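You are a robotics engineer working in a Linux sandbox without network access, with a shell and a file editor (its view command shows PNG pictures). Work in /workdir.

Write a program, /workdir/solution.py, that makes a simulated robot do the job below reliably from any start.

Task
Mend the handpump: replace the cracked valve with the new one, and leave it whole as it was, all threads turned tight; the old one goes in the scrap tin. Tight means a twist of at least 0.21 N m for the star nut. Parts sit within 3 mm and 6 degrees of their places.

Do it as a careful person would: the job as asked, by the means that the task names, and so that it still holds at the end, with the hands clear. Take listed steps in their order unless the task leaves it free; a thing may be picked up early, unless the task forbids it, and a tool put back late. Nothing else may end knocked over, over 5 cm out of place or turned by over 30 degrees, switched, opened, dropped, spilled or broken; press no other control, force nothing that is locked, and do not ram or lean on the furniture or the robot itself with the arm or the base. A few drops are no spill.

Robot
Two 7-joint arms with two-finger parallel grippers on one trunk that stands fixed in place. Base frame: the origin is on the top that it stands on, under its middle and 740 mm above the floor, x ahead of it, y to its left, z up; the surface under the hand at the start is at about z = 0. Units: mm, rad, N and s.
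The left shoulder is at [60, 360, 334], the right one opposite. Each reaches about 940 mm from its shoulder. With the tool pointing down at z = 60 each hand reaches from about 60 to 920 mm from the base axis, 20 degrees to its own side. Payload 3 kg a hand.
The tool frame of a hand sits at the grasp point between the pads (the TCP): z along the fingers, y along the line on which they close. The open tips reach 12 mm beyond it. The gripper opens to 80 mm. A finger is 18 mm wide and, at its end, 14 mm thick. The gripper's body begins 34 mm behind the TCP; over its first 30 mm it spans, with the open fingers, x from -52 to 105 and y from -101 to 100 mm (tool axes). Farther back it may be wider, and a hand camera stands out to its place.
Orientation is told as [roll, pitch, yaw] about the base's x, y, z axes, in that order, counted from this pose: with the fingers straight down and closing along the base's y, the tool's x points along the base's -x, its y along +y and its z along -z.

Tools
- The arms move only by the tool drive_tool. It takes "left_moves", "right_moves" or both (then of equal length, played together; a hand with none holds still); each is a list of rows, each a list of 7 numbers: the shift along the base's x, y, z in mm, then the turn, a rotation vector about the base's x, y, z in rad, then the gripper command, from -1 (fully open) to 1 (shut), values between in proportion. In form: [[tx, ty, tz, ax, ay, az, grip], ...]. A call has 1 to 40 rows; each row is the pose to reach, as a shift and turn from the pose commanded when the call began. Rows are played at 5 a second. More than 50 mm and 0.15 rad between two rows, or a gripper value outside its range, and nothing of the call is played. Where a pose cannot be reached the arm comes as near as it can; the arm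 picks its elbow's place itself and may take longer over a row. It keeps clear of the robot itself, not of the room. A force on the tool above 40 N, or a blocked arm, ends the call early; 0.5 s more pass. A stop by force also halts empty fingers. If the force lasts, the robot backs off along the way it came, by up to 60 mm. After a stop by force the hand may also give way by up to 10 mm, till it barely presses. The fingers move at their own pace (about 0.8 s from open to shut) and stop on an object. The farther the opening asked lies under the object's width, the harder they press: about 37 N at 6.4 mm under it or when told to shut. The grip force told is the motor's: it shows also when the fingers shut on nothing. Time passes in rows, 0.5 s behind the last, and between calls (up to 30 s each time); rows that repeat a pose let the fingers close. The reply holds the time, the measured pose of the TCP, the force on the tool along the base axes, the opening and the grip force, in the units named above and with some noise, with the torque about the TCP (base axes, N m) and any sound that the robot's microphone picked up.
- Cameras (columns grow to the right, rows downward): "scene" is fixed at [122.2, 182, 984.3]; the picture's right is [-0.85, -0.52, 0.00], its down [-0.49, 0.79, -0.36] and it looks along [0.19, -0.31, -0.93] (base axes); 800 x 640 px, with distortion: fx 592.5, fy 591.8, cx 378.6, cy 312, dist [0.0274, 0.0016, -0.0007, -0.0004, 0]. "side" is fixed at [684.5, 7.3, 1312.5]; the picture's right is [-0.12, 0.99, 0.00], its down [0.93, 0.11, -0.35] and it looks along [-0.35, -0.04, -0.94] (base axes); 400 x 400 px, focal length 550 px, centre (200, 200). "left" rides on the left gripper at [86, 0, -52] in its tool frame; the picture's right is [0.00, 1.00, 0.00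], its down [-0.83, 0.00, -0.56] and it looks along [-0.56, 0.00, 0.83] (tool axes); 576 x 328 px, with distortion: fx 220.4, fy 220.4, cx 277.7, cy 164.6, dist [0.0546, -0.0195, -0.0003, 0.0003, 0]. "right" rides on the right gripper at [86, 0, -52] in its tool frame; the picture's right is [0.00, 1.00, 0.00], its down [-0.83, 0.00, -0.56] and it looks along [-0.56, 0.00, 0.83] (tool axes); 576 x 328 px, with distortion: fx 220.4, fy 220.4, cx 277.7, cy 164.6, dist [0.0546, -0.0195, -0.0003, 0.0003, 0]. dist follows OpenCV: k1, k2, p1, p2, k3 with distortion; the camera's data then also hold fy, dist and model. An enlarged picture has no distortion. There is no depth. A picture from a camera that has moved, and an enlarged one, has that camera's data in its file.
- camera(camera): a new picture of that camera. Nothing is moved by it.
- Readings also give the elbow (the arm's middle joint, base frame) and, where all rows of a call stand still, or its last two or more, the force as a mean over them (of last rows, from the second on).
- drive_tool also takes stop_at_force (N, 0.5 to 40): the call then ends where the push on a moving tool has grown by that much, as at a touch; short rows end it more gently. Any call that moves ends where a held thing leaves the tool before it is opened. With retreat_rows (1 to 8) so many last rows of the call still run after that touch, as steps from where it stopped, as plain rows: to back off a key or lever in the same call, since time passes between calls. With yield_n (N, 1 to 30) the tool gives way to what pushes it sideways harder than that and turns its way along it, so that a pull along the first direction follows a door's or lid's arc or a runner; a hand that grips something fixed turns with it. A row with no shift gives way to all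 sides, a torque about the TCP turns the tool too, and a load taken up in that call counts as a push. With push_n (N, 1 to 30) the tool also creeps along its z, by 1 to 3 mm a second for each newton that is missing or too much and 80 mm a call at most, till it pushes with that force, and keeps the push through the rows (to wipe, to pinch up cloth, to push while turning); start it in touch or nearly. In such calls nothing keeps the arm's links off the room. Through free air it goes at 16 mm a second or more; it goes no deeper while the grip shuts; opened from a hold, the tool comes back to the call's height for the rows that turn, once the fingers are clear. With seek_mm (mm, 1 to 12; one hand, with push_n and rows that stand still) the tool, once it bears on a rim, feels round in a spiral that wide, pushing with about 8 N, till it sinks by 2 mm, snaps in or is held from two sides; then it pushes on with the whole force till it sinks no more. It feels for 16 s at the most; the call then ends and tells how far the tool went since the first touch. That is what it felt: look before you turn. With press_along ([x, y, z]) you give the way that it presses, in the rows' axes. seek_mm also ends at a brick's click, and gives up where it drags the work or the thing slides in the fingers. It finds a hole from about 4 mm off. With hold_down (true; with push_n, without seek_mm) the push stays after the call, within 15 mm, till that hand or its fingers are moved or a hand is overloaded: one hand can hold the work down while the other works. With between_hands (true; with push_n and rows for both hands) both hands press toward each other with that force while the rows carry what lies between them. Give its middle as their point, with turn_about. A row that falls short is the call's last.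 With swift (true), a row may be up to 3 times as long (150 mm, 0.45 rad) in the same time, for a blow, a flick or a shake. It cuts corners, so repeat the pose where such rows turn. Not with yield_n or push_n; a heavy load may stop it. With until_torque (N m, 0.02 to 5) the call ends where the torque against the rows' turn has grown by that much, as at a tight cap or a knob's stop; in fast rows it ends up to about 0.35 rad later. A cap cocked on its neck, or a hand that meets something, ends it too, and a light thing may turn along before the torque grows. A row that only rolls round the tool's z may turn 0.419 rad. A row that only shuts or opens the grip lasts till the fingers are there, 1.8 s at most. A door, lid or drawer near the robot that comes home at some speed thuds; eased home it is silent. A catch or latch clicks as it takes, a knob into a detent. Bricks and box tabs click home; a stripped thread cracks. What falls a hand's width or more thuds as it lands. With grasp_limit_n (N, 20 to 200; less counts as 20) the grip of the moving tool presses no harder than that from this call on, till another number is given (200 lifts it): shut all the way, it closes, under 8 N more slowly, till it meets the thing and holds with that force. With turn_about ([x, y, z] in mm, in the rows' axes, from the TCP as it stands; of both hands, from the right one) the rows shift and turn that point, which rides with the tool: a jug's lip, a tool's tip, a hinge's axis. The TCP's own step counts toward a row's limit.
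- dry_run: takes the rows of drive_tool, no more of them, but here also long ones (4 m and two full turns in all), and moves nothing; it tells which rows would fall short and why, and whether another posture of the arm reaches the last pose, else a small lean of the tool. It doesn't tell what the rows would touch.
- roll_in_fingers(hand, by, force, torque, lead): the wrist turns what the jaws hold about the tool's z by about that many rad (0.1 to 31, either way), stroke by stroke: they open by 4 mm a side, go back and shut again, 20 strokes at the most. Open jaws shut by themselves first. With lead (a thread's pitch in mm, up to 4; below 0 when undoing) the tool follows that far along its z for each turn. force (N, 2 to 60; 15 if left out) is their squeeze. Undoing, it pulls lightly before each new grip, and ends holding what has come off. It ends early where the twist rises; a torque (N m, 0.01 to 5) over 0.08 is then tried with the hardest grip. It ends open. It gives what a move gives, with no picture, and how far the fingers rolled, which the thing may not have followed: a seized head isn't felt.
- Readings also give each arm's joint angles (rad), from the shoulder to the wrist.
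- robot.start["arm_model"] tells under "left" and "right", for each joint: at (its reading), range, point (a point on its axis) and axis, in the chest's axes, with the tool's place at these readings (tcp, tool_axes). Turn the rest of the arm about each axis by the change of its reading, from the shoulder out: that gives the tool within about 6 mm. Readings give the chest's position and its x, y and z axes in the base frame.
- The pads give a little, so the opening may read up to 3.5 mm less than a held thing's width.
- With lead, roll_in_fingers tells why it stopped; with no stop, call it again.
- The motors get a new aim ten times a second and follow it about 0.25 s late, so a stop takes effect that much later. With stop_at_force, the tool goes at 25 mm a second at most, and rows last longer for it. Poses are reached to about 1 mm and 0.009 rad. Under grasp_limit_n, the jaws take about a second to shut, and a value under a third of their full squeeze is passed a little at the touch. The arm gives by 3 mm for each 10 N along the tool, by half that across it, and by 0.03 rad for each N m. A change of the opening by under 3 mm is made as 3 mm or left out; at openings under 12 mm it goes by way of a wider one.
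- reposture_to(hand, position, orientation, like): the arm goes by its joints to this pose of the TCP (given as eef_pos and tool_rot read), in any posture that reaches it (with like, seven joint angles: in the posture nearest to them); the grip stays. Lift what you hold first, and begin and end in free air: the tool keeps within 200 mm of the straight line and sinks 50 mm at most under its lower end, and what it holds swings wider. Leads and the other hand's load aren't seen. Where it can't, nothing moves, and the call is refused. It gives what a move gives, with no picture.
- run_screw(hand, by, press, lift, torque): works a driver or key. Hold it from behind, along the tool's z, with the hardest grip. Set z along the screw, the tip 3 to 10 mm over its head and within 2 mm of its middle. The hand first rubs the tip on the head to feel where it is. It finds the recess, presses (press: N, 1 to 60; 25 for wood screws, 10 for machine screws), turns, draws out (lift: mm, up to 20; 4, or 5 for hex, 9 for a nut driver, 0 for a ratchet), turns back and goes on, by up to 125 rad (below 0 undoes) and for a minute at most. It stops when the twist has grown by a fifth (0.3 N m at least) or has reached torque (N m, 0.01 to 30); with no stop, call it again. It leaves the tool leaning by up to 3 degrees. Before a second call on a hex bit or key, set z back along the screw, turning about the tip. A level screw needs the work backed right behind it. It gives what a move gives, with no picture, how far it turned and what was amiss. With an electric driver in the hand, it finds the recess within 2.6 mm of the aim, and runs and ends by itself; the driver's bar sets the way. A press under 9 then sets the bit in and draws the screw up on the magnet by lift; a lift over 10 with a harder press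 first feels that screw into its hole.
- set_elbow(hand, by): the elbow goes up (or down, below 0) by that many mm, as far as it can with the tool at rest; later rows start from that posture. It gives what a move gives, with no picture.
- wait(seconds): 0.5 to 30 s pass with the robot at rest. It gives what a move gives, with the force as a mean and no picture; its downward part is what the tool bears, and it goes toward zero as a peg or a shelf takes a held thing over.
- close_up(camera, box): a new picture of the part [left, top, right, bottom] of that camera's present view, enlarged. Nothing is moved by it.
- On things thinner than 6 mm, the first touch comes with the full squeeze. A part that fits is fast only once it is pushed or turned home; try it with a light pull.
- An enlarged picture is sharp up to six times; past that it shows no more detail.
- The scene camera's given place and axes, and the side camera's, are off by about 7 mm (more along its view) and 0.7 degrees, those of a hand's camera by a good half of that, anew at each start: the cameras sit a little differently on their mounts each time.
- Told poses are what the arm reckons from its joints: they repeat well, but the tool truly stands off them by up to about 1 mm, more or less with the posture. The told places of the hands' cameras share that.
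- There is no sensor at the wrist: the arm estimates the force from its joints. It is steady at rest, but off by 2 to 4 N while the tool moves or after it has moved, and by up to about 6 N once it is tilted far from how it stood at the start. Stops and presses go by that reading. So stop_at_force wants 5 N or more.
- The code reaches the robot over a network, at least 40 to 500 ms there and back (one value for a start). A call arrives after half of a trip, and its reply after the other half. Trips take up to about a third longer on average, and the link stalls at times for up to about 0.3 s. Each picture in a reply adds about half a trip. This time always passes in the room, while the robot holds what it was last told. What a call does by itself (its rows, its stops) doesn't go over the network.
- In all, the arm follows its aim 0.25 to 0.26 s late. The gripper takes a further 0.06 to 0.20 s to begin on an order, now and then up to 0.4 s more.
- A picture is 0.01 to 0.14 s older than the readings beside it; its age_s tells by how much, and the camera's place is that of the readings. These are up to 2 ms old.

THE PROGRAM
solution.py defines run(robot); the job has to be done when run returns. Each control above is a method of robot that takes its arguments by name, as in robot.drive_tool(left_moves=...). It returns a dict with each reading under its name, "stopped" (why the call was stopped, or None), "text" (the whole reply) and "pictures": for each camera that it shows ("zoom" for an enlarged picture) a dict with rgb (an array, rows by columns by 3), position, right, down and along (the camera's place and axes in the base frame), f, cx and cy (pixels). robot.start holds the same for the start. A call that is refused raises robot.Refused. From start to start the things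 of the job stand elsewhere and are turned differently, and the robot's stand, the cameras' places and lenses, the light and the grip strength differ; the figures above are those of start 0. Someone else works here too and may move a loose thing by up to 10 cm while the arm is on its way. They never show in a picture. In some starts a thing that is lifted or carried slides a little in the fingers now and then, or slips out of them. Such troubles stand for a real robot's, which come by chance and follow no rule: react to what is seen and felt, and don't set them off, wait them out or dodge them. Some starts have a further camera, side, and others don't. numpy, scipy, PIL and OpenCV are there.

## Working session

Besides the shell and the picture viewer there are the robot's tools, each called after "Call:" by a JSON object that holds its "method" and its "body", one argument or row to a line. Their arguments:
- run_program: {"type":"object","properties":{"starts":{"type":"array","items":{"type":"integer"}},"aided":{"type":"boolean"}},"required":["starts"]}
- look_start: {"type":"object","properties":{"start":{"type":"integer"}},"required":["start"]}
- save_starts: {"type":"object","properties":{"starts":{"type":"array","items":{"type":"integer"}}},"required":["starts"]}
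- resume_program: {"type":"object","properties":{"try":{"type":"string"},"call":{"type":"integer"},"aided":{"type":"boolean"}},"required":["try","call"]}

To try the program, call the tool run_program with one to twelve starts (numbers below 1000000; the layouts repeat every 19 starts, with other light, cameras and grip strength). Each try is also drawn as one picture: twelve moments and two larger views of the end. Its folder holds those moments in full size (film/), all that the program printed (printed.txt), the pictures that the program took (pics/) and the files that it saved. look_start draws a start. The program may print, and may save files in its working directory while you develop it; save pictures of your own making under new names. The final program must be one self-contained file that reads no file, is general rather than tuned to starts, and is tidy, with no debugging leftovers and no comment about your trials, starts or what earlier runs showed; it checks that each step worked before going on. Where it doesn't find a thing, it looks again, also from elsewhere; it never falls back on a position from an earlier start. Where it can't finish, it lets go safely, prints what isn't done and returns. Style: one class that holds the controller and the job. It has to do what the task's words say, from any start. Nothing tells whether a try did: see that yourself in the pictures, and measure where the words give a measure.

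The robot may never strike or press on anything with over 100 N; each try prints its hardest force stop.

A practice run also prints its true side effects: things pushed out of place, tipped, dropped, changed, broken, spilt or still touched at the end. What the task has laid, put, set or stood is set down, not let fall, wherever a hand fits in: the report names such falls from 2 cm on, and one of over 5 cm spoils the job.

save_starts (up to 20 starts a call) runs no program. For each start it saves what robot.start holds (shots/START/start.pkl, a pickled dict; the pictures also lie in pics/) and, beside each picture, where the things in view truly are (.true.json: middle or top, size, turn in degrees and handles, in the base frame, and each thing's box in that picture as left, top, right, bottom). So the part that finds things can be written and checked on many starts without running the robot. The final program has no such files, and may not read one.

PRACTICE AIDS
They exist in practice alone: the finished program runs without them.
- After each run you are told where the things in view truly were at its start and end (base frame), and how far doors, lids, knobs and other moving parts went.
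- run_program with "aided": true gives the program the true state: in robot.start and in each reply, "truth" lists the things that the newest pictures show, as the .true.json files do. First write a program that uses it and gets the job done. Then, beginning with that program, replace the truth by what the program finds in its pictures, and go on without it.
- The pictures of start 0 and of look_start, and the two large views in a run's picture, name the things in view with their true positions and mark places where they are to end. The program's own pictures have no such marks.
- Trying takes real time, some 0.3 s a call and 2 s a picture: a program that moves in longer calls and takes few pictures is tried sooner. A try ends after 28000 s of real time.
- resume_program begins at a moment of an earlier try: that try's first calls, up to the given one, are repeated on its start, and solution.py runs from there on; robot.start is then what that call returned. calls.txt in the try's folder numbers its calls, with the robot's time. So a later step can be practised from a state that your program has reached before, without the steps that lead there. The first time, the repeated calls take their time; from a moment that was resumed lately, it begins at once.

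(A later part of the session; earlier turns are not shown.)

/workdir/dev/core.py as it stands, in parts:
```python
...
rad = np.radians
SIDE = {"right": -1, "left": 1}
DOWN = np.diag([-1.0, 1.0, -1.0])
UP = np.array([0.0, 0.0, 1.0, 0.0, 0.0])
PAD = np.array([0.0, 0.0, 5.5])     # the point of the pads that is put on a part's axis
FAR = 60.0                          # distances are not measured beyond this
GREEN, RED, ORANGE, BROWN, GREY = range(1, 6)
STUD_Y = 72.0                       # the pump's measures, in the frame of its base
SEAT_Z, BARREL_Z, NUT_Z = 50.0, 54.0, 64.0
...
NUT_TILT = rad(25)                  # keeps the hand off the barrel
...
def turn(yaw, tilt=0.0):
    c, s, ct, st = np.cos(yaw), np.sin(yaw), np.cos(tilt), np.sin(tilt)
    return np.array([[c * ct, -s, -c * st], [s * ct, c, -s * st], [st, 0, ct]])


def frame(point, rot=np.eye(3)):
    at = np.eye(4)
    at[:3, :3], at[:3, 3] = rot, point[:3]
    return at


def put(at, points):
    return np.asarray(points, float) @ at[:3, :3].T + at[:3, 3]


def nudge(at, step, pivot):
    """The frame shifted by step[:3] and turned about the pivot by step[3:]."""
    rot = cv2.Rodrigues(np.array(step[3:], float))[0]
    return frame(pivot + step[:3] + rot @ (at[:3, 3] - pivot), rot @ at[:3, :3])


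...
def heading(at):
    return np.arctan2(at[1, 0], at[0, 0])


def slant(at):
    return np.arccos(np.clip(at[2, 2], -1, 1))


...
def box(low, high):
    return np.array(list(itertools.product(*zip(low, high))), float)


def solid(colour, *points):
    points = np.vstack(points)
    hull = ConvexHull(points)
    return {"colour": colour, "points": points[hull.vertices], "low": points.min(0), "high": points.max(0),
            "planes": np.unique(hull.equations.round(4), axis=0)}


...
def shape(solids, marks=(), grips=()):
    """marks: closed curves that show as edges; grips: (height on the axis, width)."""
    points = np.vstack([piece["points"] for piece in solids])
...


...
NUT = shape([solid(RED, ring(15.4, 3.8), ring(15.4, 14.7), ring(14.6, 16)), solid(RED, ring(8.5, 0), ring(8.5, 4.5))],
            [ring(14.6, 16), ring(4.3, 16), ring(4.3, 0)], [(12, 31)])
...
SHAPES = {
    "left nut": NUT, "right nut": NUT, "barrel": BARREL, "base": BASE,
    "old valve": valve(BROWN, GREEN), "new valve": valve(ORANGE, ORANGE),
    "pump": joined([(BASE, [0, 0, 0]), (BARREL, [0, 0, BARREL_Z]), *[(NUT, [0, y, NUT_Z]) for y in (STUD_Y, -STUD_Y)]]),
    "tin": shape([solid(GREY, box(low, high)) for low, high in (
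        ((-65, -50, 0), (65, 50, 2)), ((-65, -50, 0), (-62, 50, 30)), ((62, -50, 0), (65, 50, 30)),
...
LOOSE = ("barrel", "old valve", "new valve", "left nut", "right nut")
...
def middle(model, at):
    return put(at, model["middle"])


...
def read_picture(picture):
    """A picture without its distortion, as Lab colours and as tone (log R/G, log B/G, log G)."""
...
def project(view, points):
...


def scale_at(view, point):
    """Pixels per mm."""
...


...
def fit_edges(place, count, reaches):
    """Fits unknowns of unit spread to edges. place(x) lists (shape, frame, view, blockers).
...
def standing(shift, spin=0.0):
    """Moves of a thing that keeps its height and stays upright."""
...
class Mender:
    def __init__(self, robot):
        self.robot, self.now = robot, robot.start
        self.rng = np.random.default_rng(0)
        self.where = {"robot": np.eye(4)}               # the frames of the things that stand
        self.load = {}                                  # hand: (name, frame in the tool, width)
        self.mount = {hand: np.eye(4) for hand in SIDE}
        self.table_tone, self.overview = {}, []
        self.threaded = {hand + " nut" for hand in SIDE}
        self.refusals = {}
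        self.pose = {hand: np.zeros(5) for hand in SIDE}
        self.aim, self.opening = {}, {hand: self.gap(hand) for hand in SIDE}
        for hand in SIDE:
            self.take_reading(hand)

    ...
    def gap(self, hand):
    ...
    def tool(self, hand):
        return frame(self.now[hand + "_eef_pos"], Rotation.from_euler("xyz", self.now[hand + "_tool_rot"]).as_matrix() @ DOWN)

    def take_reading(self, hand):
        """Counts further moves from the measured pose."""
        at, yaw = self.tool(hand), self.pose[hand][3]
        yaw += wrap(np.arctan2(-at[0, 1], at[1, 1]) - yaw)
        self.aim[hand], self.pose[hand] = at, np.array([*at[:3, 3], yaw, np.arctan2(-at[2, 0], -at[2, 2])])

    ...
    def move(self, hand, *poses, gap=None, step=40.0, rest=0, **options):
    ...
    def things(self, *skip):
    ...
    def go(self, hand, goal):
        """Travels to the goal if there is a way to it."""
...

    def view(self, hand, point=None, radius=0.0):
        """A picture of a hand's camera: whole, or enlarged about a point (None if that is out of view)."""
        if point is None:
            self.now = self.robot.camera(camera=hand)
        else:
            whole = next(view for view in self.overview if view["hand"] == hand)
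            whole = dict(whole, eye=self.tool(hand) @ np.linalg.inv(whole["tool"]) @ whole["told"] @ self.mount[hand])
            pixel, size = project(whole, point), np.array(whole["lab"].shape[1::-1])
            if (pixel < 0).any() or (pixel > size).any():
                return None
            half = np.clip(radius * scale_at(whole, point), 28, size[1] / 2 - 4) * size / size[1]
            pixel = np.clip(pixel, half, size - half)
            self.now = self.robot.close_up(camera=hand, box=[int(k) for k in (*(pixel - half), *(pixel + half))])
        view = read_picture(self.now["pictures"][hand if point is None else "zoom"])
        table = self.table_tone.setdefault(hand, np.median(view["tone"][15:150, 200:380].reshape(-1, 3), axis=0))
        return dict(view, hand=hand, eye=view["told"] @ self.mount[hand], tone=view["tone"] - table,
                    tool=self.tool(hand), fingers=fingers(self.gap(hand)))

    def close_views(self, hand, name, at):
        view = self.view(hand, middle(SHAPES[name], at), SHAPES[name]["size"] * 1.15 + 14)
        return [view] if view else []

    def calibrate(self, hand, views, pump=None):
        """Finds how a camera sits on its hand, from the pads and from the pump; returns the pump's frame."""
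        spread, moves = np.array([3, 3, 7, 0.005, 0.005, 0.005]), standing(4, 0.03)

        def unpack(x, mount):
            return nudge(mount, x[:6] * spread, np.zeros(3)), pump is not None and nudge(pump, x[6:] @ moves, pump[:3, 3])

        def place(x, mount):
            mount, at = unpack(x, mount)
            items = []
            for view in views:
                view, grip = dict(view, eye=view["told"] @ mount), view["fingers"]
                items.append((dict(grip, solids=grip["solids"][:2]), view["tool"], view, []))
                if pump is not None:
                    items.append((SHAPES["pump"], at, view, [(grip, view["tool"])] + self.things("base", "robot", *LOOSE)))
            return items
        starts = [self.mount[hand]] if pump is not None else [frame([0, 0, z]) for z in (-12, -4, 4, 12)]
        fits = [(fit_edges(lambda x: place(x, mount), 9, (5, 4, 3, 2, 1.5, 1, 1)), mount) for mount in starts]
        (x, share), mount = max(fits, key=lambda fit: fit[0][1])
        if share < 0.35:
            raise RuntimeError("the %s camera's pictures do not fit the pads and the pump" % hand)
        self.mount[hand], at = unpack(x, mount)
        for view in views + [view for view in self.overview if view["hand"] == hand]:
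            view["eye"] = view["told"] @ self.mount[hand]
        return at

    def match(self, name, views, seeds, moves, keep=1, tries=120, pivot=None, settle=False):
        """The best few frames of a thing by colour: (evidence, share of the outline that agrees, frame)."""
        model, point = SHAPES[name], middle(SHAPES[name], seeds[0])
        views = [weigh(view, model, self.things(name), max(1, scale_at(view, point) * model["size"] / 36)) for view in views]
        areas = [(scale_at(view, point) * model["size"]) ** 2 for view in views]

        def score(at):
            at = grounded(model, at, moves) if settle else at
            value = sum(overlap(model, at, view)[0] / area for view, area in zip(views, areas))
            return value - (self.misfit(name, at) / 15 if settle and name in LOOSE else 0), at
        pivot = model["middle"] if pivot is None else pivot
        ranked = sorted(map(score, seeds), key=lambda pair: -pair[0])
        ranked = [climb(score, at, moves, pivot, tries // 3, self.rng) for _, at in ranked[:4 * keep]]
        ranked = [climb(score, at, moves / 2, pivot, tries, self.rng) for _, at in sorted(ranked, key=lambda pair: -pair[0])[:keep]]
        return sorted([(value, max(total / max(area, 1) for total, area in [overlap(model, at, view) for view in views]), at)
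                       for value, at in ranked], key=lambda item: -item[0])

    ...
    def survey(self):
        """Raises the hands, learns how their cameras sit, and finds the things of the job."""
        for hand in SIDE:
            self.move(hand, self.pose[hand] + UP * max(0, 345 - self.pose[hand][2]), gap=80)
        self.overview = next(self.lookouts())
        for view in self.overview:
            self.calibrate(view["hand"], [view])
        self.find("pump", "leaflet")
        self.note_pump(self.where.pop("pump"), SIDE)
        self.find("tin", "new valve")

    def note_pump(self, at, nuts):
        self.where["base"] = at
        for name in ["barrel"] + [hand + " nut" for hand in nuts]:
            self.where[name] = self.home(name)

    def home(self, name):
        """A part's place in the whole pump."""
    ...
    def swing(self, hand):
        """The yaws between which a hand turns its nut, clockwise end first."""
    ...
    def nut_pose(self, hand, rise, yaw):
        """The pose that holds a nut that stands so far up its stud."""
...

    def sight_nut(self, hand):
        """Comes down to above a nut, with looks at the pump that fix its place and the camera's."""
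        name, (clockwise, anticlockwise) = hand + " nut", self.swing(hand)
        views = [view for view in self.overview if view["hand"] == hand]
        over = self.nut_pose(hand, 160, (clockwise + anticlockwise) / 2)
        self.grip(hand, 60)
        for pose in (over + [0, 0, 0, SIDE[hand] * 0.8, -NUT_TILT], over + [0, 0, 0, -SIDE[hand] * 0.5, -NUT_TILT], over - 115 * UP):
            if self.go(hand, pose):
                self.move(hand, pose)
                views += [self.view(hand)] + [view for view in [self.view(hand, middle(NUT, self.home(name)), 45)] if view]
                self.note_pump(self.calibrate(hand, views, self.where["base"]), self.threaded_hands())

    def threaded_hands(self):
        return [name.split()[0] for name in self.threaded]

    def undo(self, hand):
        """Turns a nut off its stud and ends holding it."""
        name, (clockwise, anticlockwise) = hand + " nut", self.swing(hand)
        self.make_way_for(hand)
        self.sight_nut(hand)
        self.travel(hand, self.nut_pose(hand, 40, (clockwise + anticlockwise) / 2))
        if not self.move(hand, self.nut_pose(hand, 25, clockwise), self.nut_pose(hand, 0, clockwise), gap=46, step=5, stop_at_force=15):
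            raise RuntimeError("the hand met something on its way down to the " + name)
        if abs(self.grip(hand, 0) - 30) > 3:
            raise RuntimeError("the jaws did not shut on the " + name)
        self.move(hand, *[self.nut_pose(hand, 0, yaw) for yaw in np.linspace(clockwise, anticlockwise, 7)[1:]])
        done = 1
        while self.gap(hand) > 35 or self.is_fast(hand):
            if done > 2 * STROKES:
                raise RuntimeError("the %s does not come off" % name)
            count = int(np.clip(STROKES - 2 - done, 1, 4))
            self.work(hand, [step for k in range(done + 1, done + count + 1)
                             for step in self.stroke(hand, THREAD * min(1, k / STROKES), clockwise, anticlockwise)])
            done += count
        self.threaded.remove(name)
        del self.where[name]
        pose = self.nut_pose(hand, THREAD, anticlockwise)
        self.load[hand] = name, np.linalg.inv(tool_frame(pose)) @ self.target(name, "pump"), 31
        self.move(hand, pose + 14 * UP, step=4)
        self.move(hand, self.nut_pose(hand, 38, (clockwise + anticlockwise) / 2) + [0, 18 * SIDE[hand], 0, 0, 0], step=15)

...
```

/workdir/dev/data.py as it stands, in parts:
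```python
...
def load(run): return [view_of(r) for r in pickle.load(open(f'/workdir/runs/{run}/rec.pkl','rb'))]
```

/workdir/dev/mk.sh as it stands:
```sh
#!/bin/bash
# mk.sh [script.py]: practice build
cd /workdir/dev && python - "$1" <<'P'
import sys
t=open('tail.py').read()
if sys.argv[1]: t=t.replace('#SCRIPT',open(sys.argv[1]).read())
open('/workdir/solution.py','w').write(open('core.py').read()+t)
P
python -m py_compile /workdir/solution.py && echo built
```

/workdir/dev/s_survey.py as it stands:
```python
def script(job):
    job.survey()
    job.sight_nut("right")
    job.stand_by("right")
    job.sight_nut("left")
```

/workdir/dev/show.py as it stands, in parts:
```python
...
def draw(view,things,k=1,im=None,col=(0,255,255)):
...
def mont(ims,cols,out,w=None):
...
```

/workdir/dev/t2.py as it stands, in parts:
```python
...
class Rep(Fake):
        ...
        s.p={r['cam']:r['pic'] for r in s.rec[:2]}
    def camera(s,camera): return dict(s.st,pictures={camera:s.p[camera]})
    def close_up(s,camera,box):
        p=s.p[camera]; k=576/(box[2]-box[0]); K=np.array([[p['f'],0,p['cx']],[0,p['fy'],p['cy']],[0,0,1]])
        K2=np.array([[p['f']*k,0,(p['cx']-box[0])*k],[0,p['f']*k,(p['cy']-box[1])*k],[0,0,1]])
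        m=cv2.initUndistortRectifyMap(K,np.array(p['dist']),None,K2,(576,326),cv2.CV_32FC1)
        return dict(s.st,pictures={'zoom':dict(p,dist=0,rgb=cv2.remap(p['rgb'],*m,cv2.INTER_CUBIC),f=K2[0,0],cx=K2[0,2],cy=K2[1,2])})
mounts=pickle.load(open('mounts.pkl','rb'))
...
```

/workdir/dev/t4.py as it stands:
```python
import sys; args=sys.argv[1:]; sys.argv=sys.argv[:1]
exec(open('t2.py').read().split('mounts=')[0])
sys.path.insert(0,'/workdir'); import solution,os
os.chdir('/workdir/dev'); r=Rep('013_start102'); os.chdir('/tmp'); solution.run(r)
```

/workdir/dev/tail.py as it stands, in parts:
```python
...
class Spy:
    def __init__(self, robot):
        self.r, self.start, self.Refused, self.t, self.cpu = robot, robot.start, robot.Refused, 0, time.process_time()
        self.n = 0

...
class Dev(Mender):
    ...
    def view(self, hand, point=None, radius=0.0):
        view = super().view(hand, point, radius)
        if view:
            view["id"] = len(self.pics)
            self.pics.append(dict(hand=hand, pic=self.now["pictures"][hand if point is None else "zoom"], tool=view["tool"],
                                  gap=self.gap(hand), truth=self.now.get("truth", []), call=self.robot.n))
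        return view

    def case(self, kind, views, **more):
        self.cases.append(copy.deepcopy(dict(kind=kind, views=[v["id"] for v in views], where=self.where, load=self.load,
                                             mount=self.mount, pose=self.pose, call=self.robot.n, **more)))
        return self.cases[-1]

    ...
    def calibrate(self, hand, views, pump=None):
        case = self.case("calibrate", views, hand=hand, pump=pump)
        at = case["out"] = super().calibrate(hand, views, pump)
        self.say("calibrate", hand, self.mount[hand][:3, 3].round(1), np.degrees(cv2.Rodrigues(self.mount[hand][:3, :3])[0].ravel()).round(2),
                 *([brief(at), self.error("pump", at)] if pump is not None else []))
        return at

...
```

```bash
cd /workdir/dev && python - <<'E'
s=open('core.py').read()
def rep(a,b,n=1):
    global s
    assert s.count(a)>=1,a
    s=s.replace(a,b)
rep('''FAR = 60.0 ''','''CAMERA = np.array([[0, -0.8269, -0.5624, 86.4], [1, 0, 0, 0], [0, -0.5624, 0.8269, -52], [0, 0, 0, 1]])  # in the tool
FAR = 60.0 ''')
rep('''        self.mount = {hand: np.eye(4) for hand in SIDE}
''','''        self.mount = {hand: CAMERA for hand in SIDE}    # how each camera truly sits in its tool
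        self.shift = {hand: np.zeros(3) for hand in SIDE}   # makes both arms agree on the pump's place
        self.bias = {hand: np.zeros(3) for hand in SIDE}    # makes a tool's readings agree with its camera's
''')
rep('''        return frame(self.now[hand + "_eef_pos"], Rotation.from_euler("xyz", self.now[hand + "_tool_rot"]).as_matrix() @ DOWN)''',
'''        return frame(self.now[hand + "_eef_pos"] + self.bias[hand] + self.shift[hand],
                     Rotation.from_euler("xyz", self.now[hand + "_tool_rot"]).as_matrix() @ DOWN)''')
rep('''    def take_reading(self, hand):
        """Counts further moves from the measured pose."""
        at, yaw = self.tool(hand), self.pose[hand][3]
''','''    def take_reading(self, hand, at=None):
        """Counts further moves from the measured pose."""
        at, yaw = self.tool(hand) if at is None else at, self.pose[hand][3]
''')
a=s.index('    def view(self'); b=s.index('    def close_views(')
s=s[:a]+'''    def view(self, hand, point=None, radius=0.0):
        """A picture of a hand's camera: whole, or enlarged about a point (None if that is out of view)."""
        if point is None:
            view = read_picture(self.robot.camera(camera=hand)["pictures"][hand])
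        else:
            whole = dict(next(view for view in self.overview if view["hand"] == hand), eye=self.tool(hand) @ self.mount[hand])
            pixel, size = project(whole, point), np.array(whole["lab"].shape[1::-1])
            if (pixel < 0).any() or (pixel > size).any():
                return None
            half = np.clip(radius * scale_at(whole, point), 28, size[1] / 2 - 4) * size / size[1]
            pixel = np.clip(pixel, half, size - half)
            part = [int(k) for k in (*(pixel - half), *(pixel + half))]
            view = read_picture(self.robot.close_up(camera=hand, box=part)["pictures"]["zoom"])
        tool = frame(self.shift[hand]) @ view["told"] @ np.linalg.inv(CAMERA)
        self.bias[hand] += np.clip(tool[:3, 3] - self.tool(hand)[:3, 3], -2, 2)
        self.take_reading(hand, tool)
        table = self.table_tone.setdefault(hand, np.median(view["tone"][15:150, 200:380].reshape(-1, 3), axis=0))
        return dict(view, hand=hand, tool=tool, eye=tool @ self.mount[hand], tone=view["tone"] - table,
                    fingers=fingers(self.gap(hand)))

'''+s[b:]
a=s.index('    def calibrate(self'); b=s.index('    def match(')
s=s[:a]+'''    def calibrate(self, hand, views, pump=None):
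        """Finds how a camera sits on its hand, from the pads and from the pump; returns the pump's frame."""
        spread, moves = np.array([3, 3, 7, 0.005, 0.005, 0.005]), np.diag([4, 4, 1, 0, 0, 0.03])[[0, 1, 2, 5]]

        def unpack(x, error):
            return CAMERA @ nudge(error, x[:6] * spread, np.zeros(3)), pump is not None and nudge(pump, x[6:] @ moves, pump[:3, 3])

        def place(x, error):
            mount, at = unpack(x, error)
            items = []
            for view in views:
                view, grip = dict(view, eye=view["tool"] @ mount), view["fingers"]
                items.append((dict(grip, solids=grip["solids"][:2]), view["tool"], view, []))
                if pump is not None:
                    items.append((SHAPES["pump"], at, view, [(grip, view["tool"])] + self.things("base", "robot", *LOOSE)))
            return items
        starts = [frame([0, 0, z]) for z in (-12, -4, 4, 12)] if pump is None else [np.linalg.inv(CAMERA) @ self.mount[hand]]
        fits = [(fit_edges(lambda x: place(x, error), 10, (5, 4, 3, 2, 1.5, 1, 1)), error) for error in starts]
        (x, share), error = max(fits, key=lambda fit: fit[0][1])
        if share < 0.35:
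            raise RuntimeError("the %s camera's pictures do not fit the pads and the pump" % hand)
        self.mount[hand], at = unpack(x, error)
        for view in views:
            view["eye"] = view["tool"] @ self.mount[hand]
        return at

'''+s[b:]
a=s.index('    def sight_nut(self'); b=s.index('    def undo(')
s=s[:a]+'''    def sight_nut(self, hand):
        """Comes down to above a nut, with looks at the pump that set the camera and the arm's reckoning right."""
        name, views = hand + " nut", [view for view in self.overview if view["hand"] == hand]
        over = self.nut_pose(hand, 160, np.mean(self.swing(hand)))
        self.grip(hand, 60)
        for pose in (over + [0, 0, 0, SIDE[hand] * 0.8, -NUT_TILT], over + [0, 0, 0, -SIDE[hand] * 0.5, -NUT_TILT], over - 115 * UP):
            if self.go(hand, pose):
                self.move(hand, pose)
                views += [self.view(hand)] + [view for view in [self.view(hand, middle(NUT, self.home(name)), 45)] if view]
                seen = self.calibrate(hand, views, self.where["base"])
                if len(self.threaded) == 2:
                    self.note_pump(frame([*seen[:2, 3], 0], seen[:3, :3]))
                shift = self.home(name)[:3, 3] - put(seen, [0, STUD_Y * SIDE[hand], NUT_Z])
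                self.shift[hand] += shift
                self.take_reading(hand, frame(shift) @ self.aim[hand])
                for view in views:
                    view["tool"], view["eye"] = frame(shift) @ view["tool"], frame(shift) @ view["eye"]

'''+s[b:]
rep('''        self.note_pump(self.where.pop("pump"), SIDE)''','''        self.note_pump(self.where.pop("pump"))''')
rep('''    def note_pump(self, at, nuts):
        self.where["base"] = at
        for name in ["barrel"] + [hand + " nut" for hand in nuts]:''','''    def note_pump(self, at):
        self.where["base"] = at
        for name in ("barrel", *self.threaded):''')
open('core.py','w').write(s)

s=open('tail.py').read()
rep('''            self.t, self.cpu =''','''            self.last = out
            self.t, self.cpu =''')
rep('''pic=self.now["pictures"][hand if''','''pic=self.robot.last["pictures"][hand if''')
rep('''truth=self.now.get("truth", [])''','''truth=self.robot.last.get("truth", [])''')
rep('''mount=self.mount, pose''','''mount=self.mount, shift=self.shift, threaded=self.threaded, pose''')
rep('''self.mount[hand][:3, 3].round(1), np.degrees(cv2.Rodrigues(self.mount[hand][:3, :3])[0].ravel()).round(2),''','''(np.linalg.inv(CAMERA) @ self.mount[hand])[:3, 3].round(1), np.degrees(cv2.Rodrigues((np.linalg.inv(CAMERA) @ self.mount[hand])[:3, :3])[0].ravel()).round(2), "shift", self.shift[hand].round(1),''')
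open('tail.py','w').write(s)
s=open('t2.py').read()
rep("dict(s.st,pictures={camera:s.p[camera]})","dict(pictures={camera:s.p[camera]})")
rep("dict(s.st,pictures={'zoom'","dict(pictures={'zoom'")
open('t2.py','w').write(s)
E
./mk.sh s_survey.py; python t4.py | grep -v '^$' | head -30
```

```text
built
#3 t2 travel right [ 380. -300.  345.] [90.  0.] via []
#5 t5 travel left [380. 300. 345.] [-90.   0.] via []
FAILED Traceback (most recent call last):
  File "/workdir/solution.py", line 1378, in run
    script(job)
    ~~~~~~^^^^^
  File "/workdir/solution.py", line 1369, in script
    job.survey()
    ~~~~~~~~~~^^
  File "/workdir/solution.py", line 773, in survey
    self.overview = next(self.lookouts())
                    ~~~~^^^^^^^^^^^^^^^^^
  File "/workdir/solution.py", line 735, in lookouts
    yield [self.view(hand) for hand in hands]
           ~~~~~~~~~^^^^^^
  File "/workdir/solution.py", line 1275, in view
    view = super().view(hand, point, radius)
  File "/workdir/solution.py", line 602, in view
    view = read_picture(self.robot.camera(camera=hand)["pictures"][hand])
                        ~~~~~~~~~~~~~~~~~^^^^^^^^^^^^^
  File "/workdir/solution.py", line 1258, in call
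    if name != "dry_run" and (out.get("stopped") or "sound" in out["text"].lower() or "seek_mm" in kw):
                                                               ~~~^^^^^^^^
KeyError: 'text'
#7 t8 end
```

```bash
cd /workdir/dev && sed -i 's/"sound" in out\["text"\].lower()/"sound" in out.get("text", "").lower()/' tail.py && sed -i 's/self.bias\[hand\] += np.clip(tool\[:3, 3\] - self.tool(hand)\[:3, 3\], -2, 2)/self.bias[hand] += tool[:3, 3] - self.tool(hand)[:3, 3]/' core.py && ./mk.sh s_survey.py; python t4.py | grep -v '^$' | head -20
```

```text
built
#3 t2 travel right [ 380. -300.  345.] [90.  0.] via []
#5 t5 travel left [380. 300. 345.] [-90.   0.] via []
#8 t8 calibrate right [ 0.9 -4.1 -3.8] [0.03 0.1  0.14] shift [0. 0. 0.]
#8 t8 calibrate left [ 1.2  0.7 -2.1] [-0.04  0.05  0.08] shift [0. 0. 0.]
#10 t8 rough pump ['[377.3, -50.5, 0.0] h4.3 s0.0', '[376.5, -50.8, 0.0] h-178.8 s0.0']
   cpu 3.1
#12 t8 exact pump 2 [380.1, -47.2, 0.0] h0.2 s0.0 share 0.42 
#12 t8 rough leaflet ['[512.2, -85.9, 0.0] h3.8 s0.0', '[513.3, -84.5, 0.0] h4.1 s0.0']
#14 t8 rough tin ['[278.3, -210.4, 0.0] h-13.2 s0.0']
#16 t8 exact tin 2 [276.6, -214.9, 0.0] h-13.4 s0.0 share 0.44 
#16 t8 rough new valve ['[386.7, 229.9, 13.1] h169.6 s22.8', '[374.8, -442.7, 4.6] h-15.8 s6.6']
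#18 t8 exact new valve 1 [385.3, 222.9, -0.0] h21.5 s0.0 share 0.74 
#20 t9 travel right [ 381. -121.  241.] [68.  0.] via []
#24 t12 calibrate right [ 0.7 -4.  -3.6] [0.09 0.19 0.17] shift [0. 0. 0.] [379.8, -48.4, 0.4] h0.2 s0.0 
#25 t12 travel right [ 381. -121.  241.] [142.   0.] via []
#29 t15 calibrate right [ 1.5 -3.4 -2. ] [0.14 0.26 0.22] shift [ 0.   0.  -0.4] [378.7, -48.1, -0.3] h0.1 s0.0 
#30 t15 travel right [ 381. -121.  126.] [114.  25.] via []
#34 t18 calibrate right [ 0.7 -0.6  4.3] [-0.01  0.29  0.22] shift [ 0.   0.  -0.2] [379.2, -42.0, -2.2] h0.2 s0.0 
#35 t18 travel right [ 440. -500.  330.] [60.  0.] via []
#38 t21 travel left [380.  32. 241.] [-67.   0.] via []
```

Call:
{"method": "run_program", "body": {
  "starts": [2,12,8],
  "aided": true
}}

```text
start 2: the program ran to its end; ended at 52 s after 60 calls; force stops 0; side effects: none; picture: runs/015_start2/film.png
truly, at the start (base frame, mm): new valve middle [43.0, 207.0, 11.0], turned -123.0 degrees; pump barrel middle [259.0, 50.0, 122.0], turned -90.0 degrees; star nut middle [278.0, 122.0, 72.0], turned -90.0 degrees; star nut middle [278.0, -22.0, 72.0], turned -90.0 degrees; pump scrap top [250.0, -150.0, 4.0], turned 158.0 degrees; leaflet middle [527.0, 95.0, 133.0], turned -100.0 degrees; scrap tin middle [250.0, -150.0, 15.0], turned 158.0 degrees; clay pot middle [578.0, -510.0, 43.0], turned -90.0 degrees
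truly, at the end (base frame, mm): new valve middle [43.0, 207.0, 11.0], turned -123.0 degrees; pump barrel middle [259.0, 50.0, 122.0], turned -90.0 degrees; star nut middle [278.0, 122.0, 72.0], turned -90.0 degrees; star nut middle [278.0, -22.0, 72.0], turned -90.0 degrees; pump scrap top [250.0, -150.0, 4.0], turned 158.0 degrees; leaflet middle [527.0, 95.0, 133.0], turned -100.0 degrees; scrap tin middle [250.0, -150.0, 15.0], turned 158.0 degrees; clay pot middle [578.0, -510.0, 43.0], turned -90.0 degrees

start 12: the program ran to its end; ended at 45 s after 52 calls; force stops 0; side effects: none; picture: runs/015_start12/film.png
truly, at the start (base frame, mm): new valve middle [382.0, -82.0, 11.0], turned -156.0 degrees; pump barrel middle [358.0, 50.0, 122.0], turned -90.0 degrees; star nut middle [378.0, 122.0, 72.0], turned -90.0 degrees; star nut middle [378.0, -22.0, 72.0], turned -90.0 degrees; cracked valve middle [378.0, 50.0, 61.0], turned -90.0 degrees; pump scrap top [244.0, -156.0, 4.0], turned -89.0 degrees; leaflet middle [591.0, -35.0, 133.0], turned -77.0 degrees; clay pot middle [678.0, -510.0, 43.0], turned -90.0 degrees; scrap tin middle [244.0, -156.0, 15.0], turned -89.0 degrees
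truly, at the end (base frame, mm): new valve middle [382.0, -82.0, 11.0], turned -156.0 degrees; pump barrel middle [358.0, 50.0, 122.0], turned -90.0 degrees; star nut middle [378.0, 122.0, 72.0], turned -90.0 degrees; star nut middle [378.0, -22.0, 72.0], turned -90.0 degrees; cracked valve middle [378.0, 50.0, 61.0], turned -90.0 degrees; pump scrap top [244.0, -156.0, 4.0], turned -89.0 degrees; leaflet middle [591.0, -35.0, 133.0], turned -77.0 degrees; scrap tin middle [244.0, -156.0, 15.0], turned -89.0 degrees; clay pot middle [678.0, -510.0, 43.0], turned -90.0 degrees

start 8: the program ran to its end; ended at 53 s after 60 calls; force stops 0; side effects: none; picture: runs/015_start8/film.png
truly, at the start (base frame, mm): new valve middle [247.0, 265.0, 11.0], turned 166.0 degrees; pump barrel middle [309.0, 100.0, 122.0], turned -90.0 degrees; star nut middle [328.0, 172.0, 72.0], turned -90.0 degrees; star nut middle [328.0, 28.0, 72.0], turned -90.0 degrees; cracked valve middle [328.0, 100.0, 61.0], turned -90.0 degrees; pump scrap top [302.0, -85.0, 4.0], turned -75.0 degrees; leaflet middle [576.0, 148.0, 133.0], turned -95.0 degrees; twine spool middle [648.0, 640.0, 36.0], turned -90.0 degrees
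truly, at the end (base frame, mm): new valve middle [247.0, 265.0, 11.0], turned 166.0 degrees; pump barrel middle [309.0, 100.0, 122.0], turned -90.0 degrees; star nut middle [328.0, 172.0, 72.0], turned -90.0 degrees; star nut middle [328.0, 28.0, 72.0], turned -90.0 degrees; cracked valve middle [328.0, 100.0, 61.0], turned -90.0 degrees; pump scrap top [302.0, -85.0, 4.0], turned -75.0 degrees; leaflet middle [576.0, 148.0, 133.0], turned -95.0 degrees; scrap tin middle [302.0, -85.0, 15.0], turned -75.0 degrees; clay pot middle [628.0, -460.0, 43.0], turned -90.0 degrees
```

```bash
cd /workdir && for r in runs/015_*; do echo $r; grep -v '^$' $r/printed.txt | grep -v travel | cut -c1-200; done
```

```text
runs/015_start12
#8 t8 calibrate right [-1.6 -2.1  0.7] [-0.    0.03  0.16] shift [0. 0. 0.]
#8 t8 calibrate left [ 1.3  3.2 -6.8] [-0.02  0.02 -0.08] shift [0. 0. 0.]
#10 t8 rough pump ['[379.9, 51.2, 0.0] h-0.3 s0.0', '[380.1, 50.5, 0.0] h-1.1 s0.0']
   cpu 4.0
#12 t8 exact pump 2 [379.8, 50.3, 0.0] h-1.0 s0.0 share 0.52 err [1.3, 0.7, -0.5] true yaw -90.0 tilt 0
#12 t8 rough leaflet ['[506.9, -47.1, 0.0] h11.4 s0.0', '[506.5, -47.9, 0.0] h12.0 s0.0']
#14 t8 rough tin ['[244.8, -154.6, 0.0] h-90.2 s0.0']
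#16 t8 exact tin 2 [247.0, -157.2, 0.0] h-89.6 s0.0 share 0.59 err [3.0, -1.2, 0.0] true yaw -89.0 tilt 0
#16 t8 rough new valve ['[382.2, -90.9, 12.9] h-154.1 s23.0', '[380.1, 436.5, 6.7] h21.3 s11.1']
#18 t8 exact new valve 1 [382.0, -81.3, -0.0] h-58.4 s0.0 share 0.93 err [-0.0, 0.7, -0.5] true yaw -156.0 tilt 0
#24 t23 calibrate right [-1.9 -2.6  0.9] [-0.31  0.15  0.1 ] shift [0. 0. 0.] [377.8, 51.4, 0.2] h0.0 s0.0 err [-0.7, 1.4, -0.3] true yaw -90.0 tilt 0
#29 t27 calibrate right [-2.  -2.5  0.8] [-0.25  0.2   0.08] shift [ 0.   0.  -0.2] [377.5, 51.1, 0.2] h0.0 s0.0 err [-1.0, 1.1, -0.3] true yaw -90.0 tilt 0
#34 t30 calibrate right [-1.9 -2.4  0.8] [-0.22  0.18  0.13] shift [ 0.   0.  -0.4] [377.6, 51.1, -0.2] h-0.0 s0.0 err [-0.9, 1.2, -0.7] true yaw -90.0 tilt 0
#42 t38 calibrate left [ 1.8  3.4 -7. ] [ 0.1  -0.22  0.08] shift [0. 0. 0.] [379.0, 54.9, 1.2] h-0.3 s0.0 err [0.5, 5.0, 0.7] true yaw -90.0 tilt 0
#47 t42 calibrate left [-1.2  4.8 -2.1] [-0.05  0.   -0.15] shift [ 0.   0.  -1.2] [378.9, 49.8, -2.8] h0.1 s0.0 err [0.4, -0.2, -3.3] true yaw -90.0 tilt 0
#52 t45 calibrate left [-1.1  4.6 -2.1] [-0.09 -0.02 -0.12] shift [0.  0.  1.6] [378.8, 49.8, 0.0] h0.0 s0.0 err [0.3, -0.2, -0.5] true yaw -90.0 tilt 0
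#52 t45 end
runs/015_start2
#8 t8 calibrate right [ 0.1  3.6 -4.2] [-0.05 -0.03  0.06] shift [0. 0. 0.]
#8 t8 calibrate left [ 0.5 -0.3 -0.4] [-0.04  0.05  0.09] shift [0. 0. 0.]
#10 t8 rough pump ['[278.6, 48.7, 0.0] h0.3 s0.0', '[278.2, 49.2, 0.0] h1.1 s0.0']
   cpu 4.1
#12 t8 exact pump 2 [279.7, 50.1, 0.0] h0.1 s0.0 share 0.58 err [0.2, 0.0, -0.5] true yaw -90.0 tilt 0
#12 t8 rough leaflet ['[440.4, 110.8, 0.0] h-10.9 s0.0', '[441.8, 109.2, 0.0] h-10.6 s0.0']
#14 t8 rough tin ['[246.6, -147.0, 0.0] h157.0 s0.0']
#16 t8 exact tin 2 [248.8, -147.0, 0.0] h158.3 s0.0 share 0.28 err [-1.2, 3.0, 0.0] true yaw 158.0 tilt 0
#16 t8 rough new valve ['[47.7, 210.0, 4.6] h-6.4 s8.2', '[96.6, 236.7, 56.6] h-9.4 s74.4']
#18 t8 exact new valve 1 [42.6, 206.6, -0.0] h-3.3 s0.0 share 0.89 err [-0.4, -0.4, -0.5] true yaw -123.0 tilt 0
#24 t23 rough tin ['[247.1, -150.7, 0.0] h158.9 s0.0']
#26 t23 exact tin 4 [248.2, -148.2, 0.0] h158.9 s0.0 share 0.40 err [-1.8, 1.8, 0.0] true yaw 158.0 tilt 0
#32 t30 calibrate right [-0.6  2.7 -4. ] [-0.47  0.25 -0.21] shift [0. 0. 0.] [278.2, 46.7, 2.6] h0.3 s0.0 err [-1.3, -3.5, 2.1] true yaw -90.0 tilt 0
#37 t34 calibrate right [2.2 4.4 0.3] [-0.48  0.16 -0.01] shift [ 0.   0.  -2.6] [277.4, 50.8, -1.9] h0.1 s0.0 err [-2.1, 0.8, -2.4] true yaw -90.0 tilt 0
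#42 t37 calibrate right [2.4 4.4 0.4] [-0.43  0.09  0.08] shift [ 0.   0.  -0.7] [277.6, 50.9, -0.5] h-0.0 s0.0 err [-1.9, 0.9, -1.0] true yaw -90.0 tilt 0
#50 t44 calibrate left [ 0.3 -0.6 -0.4] [-0.2   0.16  0.05] shift [0. 0. 0.] [279.3, 48.6, -0.5] h-0.1 s0.0 err [-0.2, -1.4, -1.0] true yaw -90.0 tilt 0
#55 t48 calibrate left [ 0.3 -0.6 -0.5] [-0.18  0.16  0.08] shift [0.  0.  0.5] [279.2, 48.7, 0.0] h-0.1 s0.0 err [-0.3, -1.3, -0.5] true yaw -90.0 tilt 0
#60 t51 calibrate left [ 0.1 -0.5 -0.3] [-0.12  0.22  0.08] shift [0.  0.  0.5] [279.4, 48.7, -0.5] h0.0 s0.0 err [-0.1, -1.3, -1.0] true yaw -90.0 tilt 0
#60 t51 end
runs/015_start8
#8 t8 calibrate right [-2.1 -4.1  7.9] [0.02 0.02 0.1 ] shift [0. 0. 0.]
#8 t8 calibrate left [-0.1  0.3 11.7] [-0.03 -0.07 -0.12] shift [0. 0. 0.]
#10 t8 rough pump ['[328.4, 94.2, 0.0] h0.1 s0.0', '[328.3, 95.4, 0.0] h0.0 s0.0']
   cpu 4.0
#12 t8 exact pump 2 [329.2, 96.4, 0.0] h0.0 s0.0 share 0.82 err [-0.3, -3.6, -0.5] true yaw -90.0 tilt 0
#12 t8 rough leaflet ['[487.1, 150.9, 0.0] h-3.2 s0.0', '[486.5, 151.0, 0.0] h-3.9 s0.0']
#14 t8 rough tin ['[302.1, -86.4, 0.0] h-73.4 s0.0']
#16 t8 exact tin 1 [300.5, -75.3, 0.0] h-74.7 s0.0 share 0.33 err [-1.5, 9.7, 0.0] true yaw -75.0 tilt 0
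#16 t8 rough new valve ['[249.4, 259.8, 1.5] h1.3 s2.7', '[282.7, 527.6, 7.2] h161.3 s11.2']
#18 t8 exact new valve 2 [248.0, 260.7, -0.0] h75.7 s0.0 share 0.89 err [1.0, -4.3, -0.5] true yaw 166.0 tilt 0
#24 t24 rough tin ['[304.4, -84.6, 0.0] h103.9 s0.0']
#26 t24 exact tin 3 [304.2, -85.7, 0.0] h102.6 s0.0 share 0.45 err [2.2, -0.7, 0.0] true yaw -75.0 tilt 0
#32 t31 calibrate right [-2.2 -4.6  8.2] [-0.33  0.05  0.09] shift [0. 0. 0.] [329.2, 100.7, 0.4] h0.1 s0.0 err [-0.3, 0.6, -0.1] true yaw -90.0 tilt 0
#37 t35 calibrate right [-2.2 -4.6  8. ] [-0.27  0.08  0.08] shift [ 0.   0.  -0.4] [329.0, 100.4, 0.1] h0.1 s0.0 err [-0.5, 0.4, -0.4] true yaw -90.0 tilt 0
#42 t38 calibrate right [-2.1 -4.5  8.1] [-0.23  0.05  0.11] shift [ 0.   0.  -0.5] [329.1, 100.4, -0.2] h-0.0 s0.0 err [-0.4, 0.4, -0.7] true yaw -90.0 tilt 0
#50 t46 calibrate left [ 0.2  0.8 11.4] [ 0.28 -0.24 -0.15] shift [0. 0. 0.] [327.9, 97.9, -0.8] h-0.0 s0.0 err [-1.6, -2.1, -1.3] true yaw -90.0 tilt 0
#55 t49 calibrate left [ 0.3  0.9 11.4] [ 0.35 -0.26 -0.08] shift [0.  0.  0.8] [327.8, 98.1, -0.2] h-0.1 s0.0 err [-1.7, -1.8, -0.7] true yaw -90.0 tilt 0
#60 t52 calibrate left [ 0.8  1.  11.4] [ 0.39 -0.43  0.07] shift [0.  0.  0.9] [327.4, 98.3, -0.2] h-0.3 s0.0 err [-2.1, -1.6, -0.7] true yaw -90.0 tilt 0
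#60 t52 end
```

```bash
cd /workdir/dev && cat > rec.py <<'E'
import pickle,numpy as np,copy,importlib
import core
from core import *
from show import *
np.set_printoptions(suppress=True,linewidth=170)
class Run:
    def __init__(s,name):
        s.d=pickle.load(open(f'/workdir/runs/{name}/rec.pkl','rb')); s.cases=s.d['cases']; s.pics=s.d['pics']; s.name=name
    def view(s,i,mount=None):
        p=s.pics[i]; v=read_picture(p['pic']); h=p['hand']
        return dict(v,hand=h,tool=p['tool'],eye=p['tool']@(mount or s.d['mount'])[h],tone=v['tone']-s.d['table'][h],fingers=fingers(p['gap']),truth=p['truth'],gap=p['gap'],id=i)
    def job(s,c,final=False):
        m=Mender.__new__(Mender); m.rng=np.random.default_rng(0); c=copy.deepcopy(c)
        for k in('where','load','mount','shift','pose','threaded'): setattr(m,k,c[k])
        if final: m.mount=s.d['mount']
        m.overview=[s.view(i,m.mount) for i in (0,1)]
        return m,[s.view(i,m.mount) for i in c['views']]
    def of(s,kind,name=None): return [c for c in s.cases if c['kind']==kind and (name is None or c.get('name')==name)]
def brief(at): return "%s h%.1f s%.1f" % (at[:3, 3].round(1).tolist(), np.degrees(heading(at)), np.degrees(slant(at)))
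E
python - <<'E'
from rec import *
ims=[]
for run,i in (('015_start12',1),('015_start2',0)):
    r=Run(run); c=r.cases[2]
    for mount in (c['mount'],r.d['mount']):
        v=r.view(i,mount); im=draw(v,[(dict(v['fingers'],solids=v['fingers']['solids'][:2]),v['tool'])],k=3)
        ims.append(im[3*150:3*328,3*120:3*436])
for run in('015_start2','015_start8'):
    r=Run(run); c=r.of('exact','tin')[0]; v=r.view(c['views'][0],c['mount']); ims.append(draw(v,[(SHAPES['tin'],c['out'][0])],k=2))
mont(ims,2,'/tmp/a.png',900)
E
```

```text
(no output)
```

View /tmp/a.png

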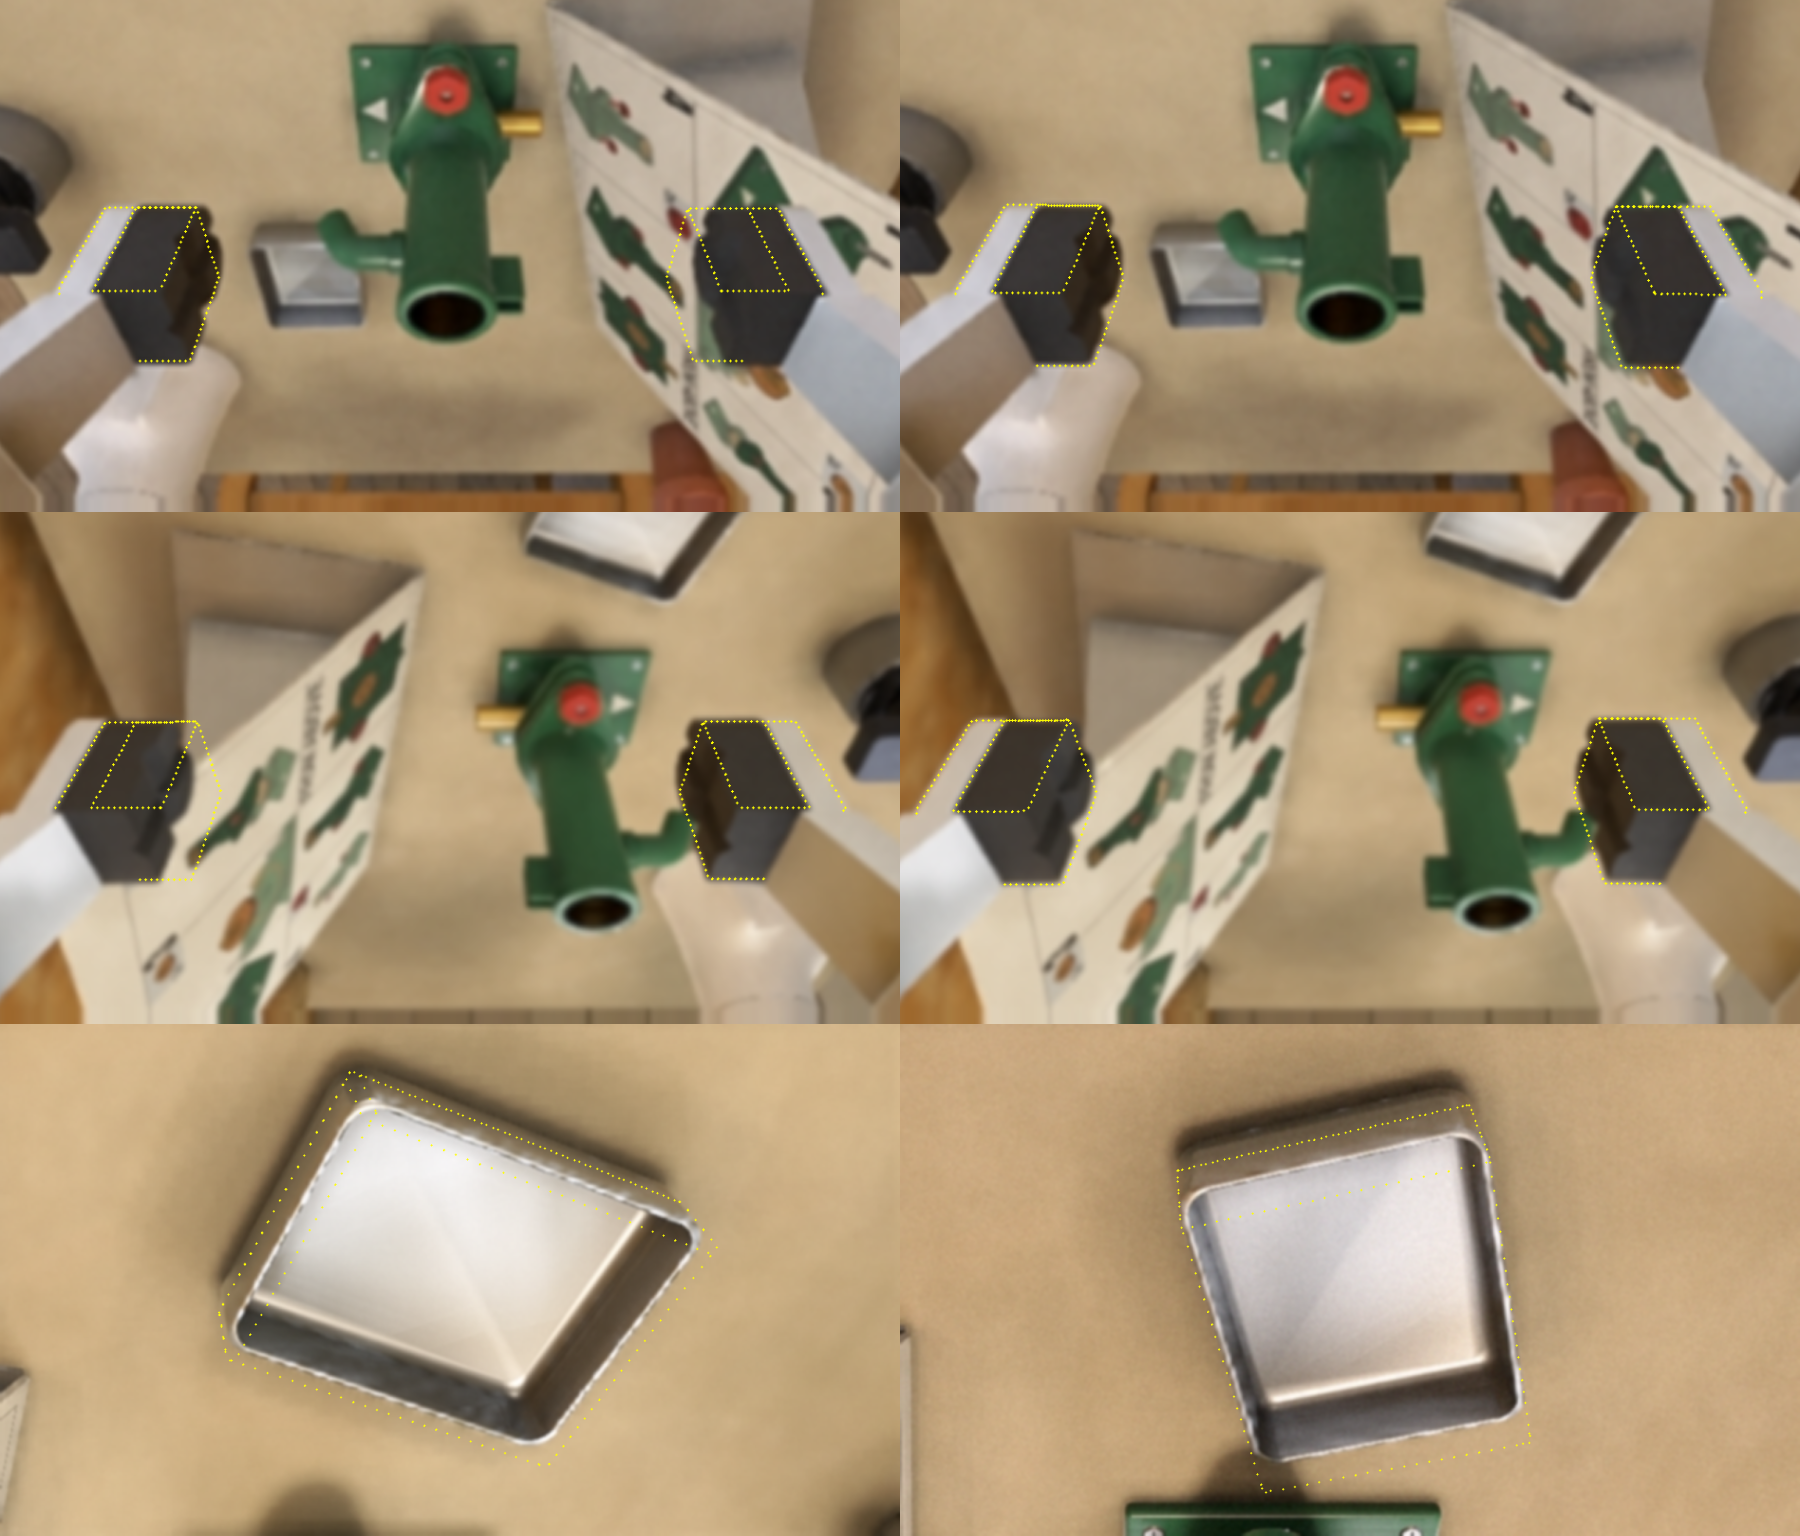

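```bash
cd /workdir/dev && python - <<'E'
from rec import *
import time
def tin(a,b,h,t=1.5,fl=2):
    return shape([solid(GREY, box(low, high)) for low, high in (
        ((-a, -b, 0), (a, b, fl)), ((-a, -b+6, 0), (-a+t, b-6, h)), ((a-t, -b+6, 0), (a, b-6, h)),
        ((-a+6, -b, 0), (a-6, -b+t, h)), ((-a+6, b-t, 0), (a-6, b, h)))])
items=[]
for run in('015_start2','015_start8','015_start12'):
    r=Run(run); c=r.of('exact','tin')[-1]; t=[t for p in r.pics for t in p['truth'] if t['name']=='scrap tin'][0]
    items.append(([r.view(i) for i in c['views']],frame([*t['centre'][:2],0],turn(rad(t['yaw'])))))
for a,b,h in ((65,50,30),(63,48,30),(62,47,30),(63,48,28),(64,49,28),(64,49,30),(65,50,26),(63,48,26),(63,48,32)):
    M=tin(a,b,h); out=[]
    for views,at in items:
        mv=standing(3,0.03); x,sh=fit_edges(lambda x:[(M,nudge(at,x@mv,at[:3,3]),v,[]) for v in views],3,(3,2,1.5,1,1)); out.append((round(sh,2),(x@mv)[:2].round(1).tolist()))
    print(a,b,h,out)
ims=[]
for views,at in items:
    for v in views[:2]+views[-2:]: ims.append(draw(v,[(tin(65,50,30),at)],k=2))
mont(ims,3,'/tmp/a.png',640)
E
```

```text
65 50 30 [(np.float64(0.49), [1.5, 0.9]), (np.float64(0.53), [0.8, -0.6]), (np.float64(0.54), [1.2, -0.1])]
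63 48 30 [(np.float64(0.52), [-0.9, 0.3]), (np.float64(0.64), [-0.3, 0.2]), (np.float64(0.53), [1.4, -0.4])]
62 47 30 [(np.float64(0.45), [0.0, 0.9]), (np.float64(0.55), [1.8, -0.3]), (np.float64(0.45), [1.0, 0.0])]
63 48 28 [(np.float64(0.52), [-1.2, 1.6]), (np.float64(0.55), [0.7, 0.7]), (np.float64(0.49), [1.1, -0.1])]
64 49 28 [(np.float64(0.44), [-0.6, 1.1]), (np.float64(0.57), [0.2, -0.4]), (np.float64(0.5), [1.1, -0.9])]
64 49 30 [(np.float64(0.45), [0.2, 0.8]), (np.float64(0.57), [0.6, -0.6]), (np.float64(0.64), [1.3, -1.4])]
65 50 26 [(np.float64(0.36), [0.2, 1.4]), (np.float64(0.47), [0.6, 1.1]), (np.float64(0.49), [-0.1, 1.0])]
63 48 26 [(np.float64(0.36), [0.3, 1.3]), (np.float64(0.49), [0.9, 0.4]), (np.float64(0.42), [0.7, -0.3])]
63 48 32 [(np.float64(0.43), [-0.8, -0.4]), (np.float64(0.6), [-0.4, 0.1]), (np.float64(0.5), [1.8, 0.4])]
```

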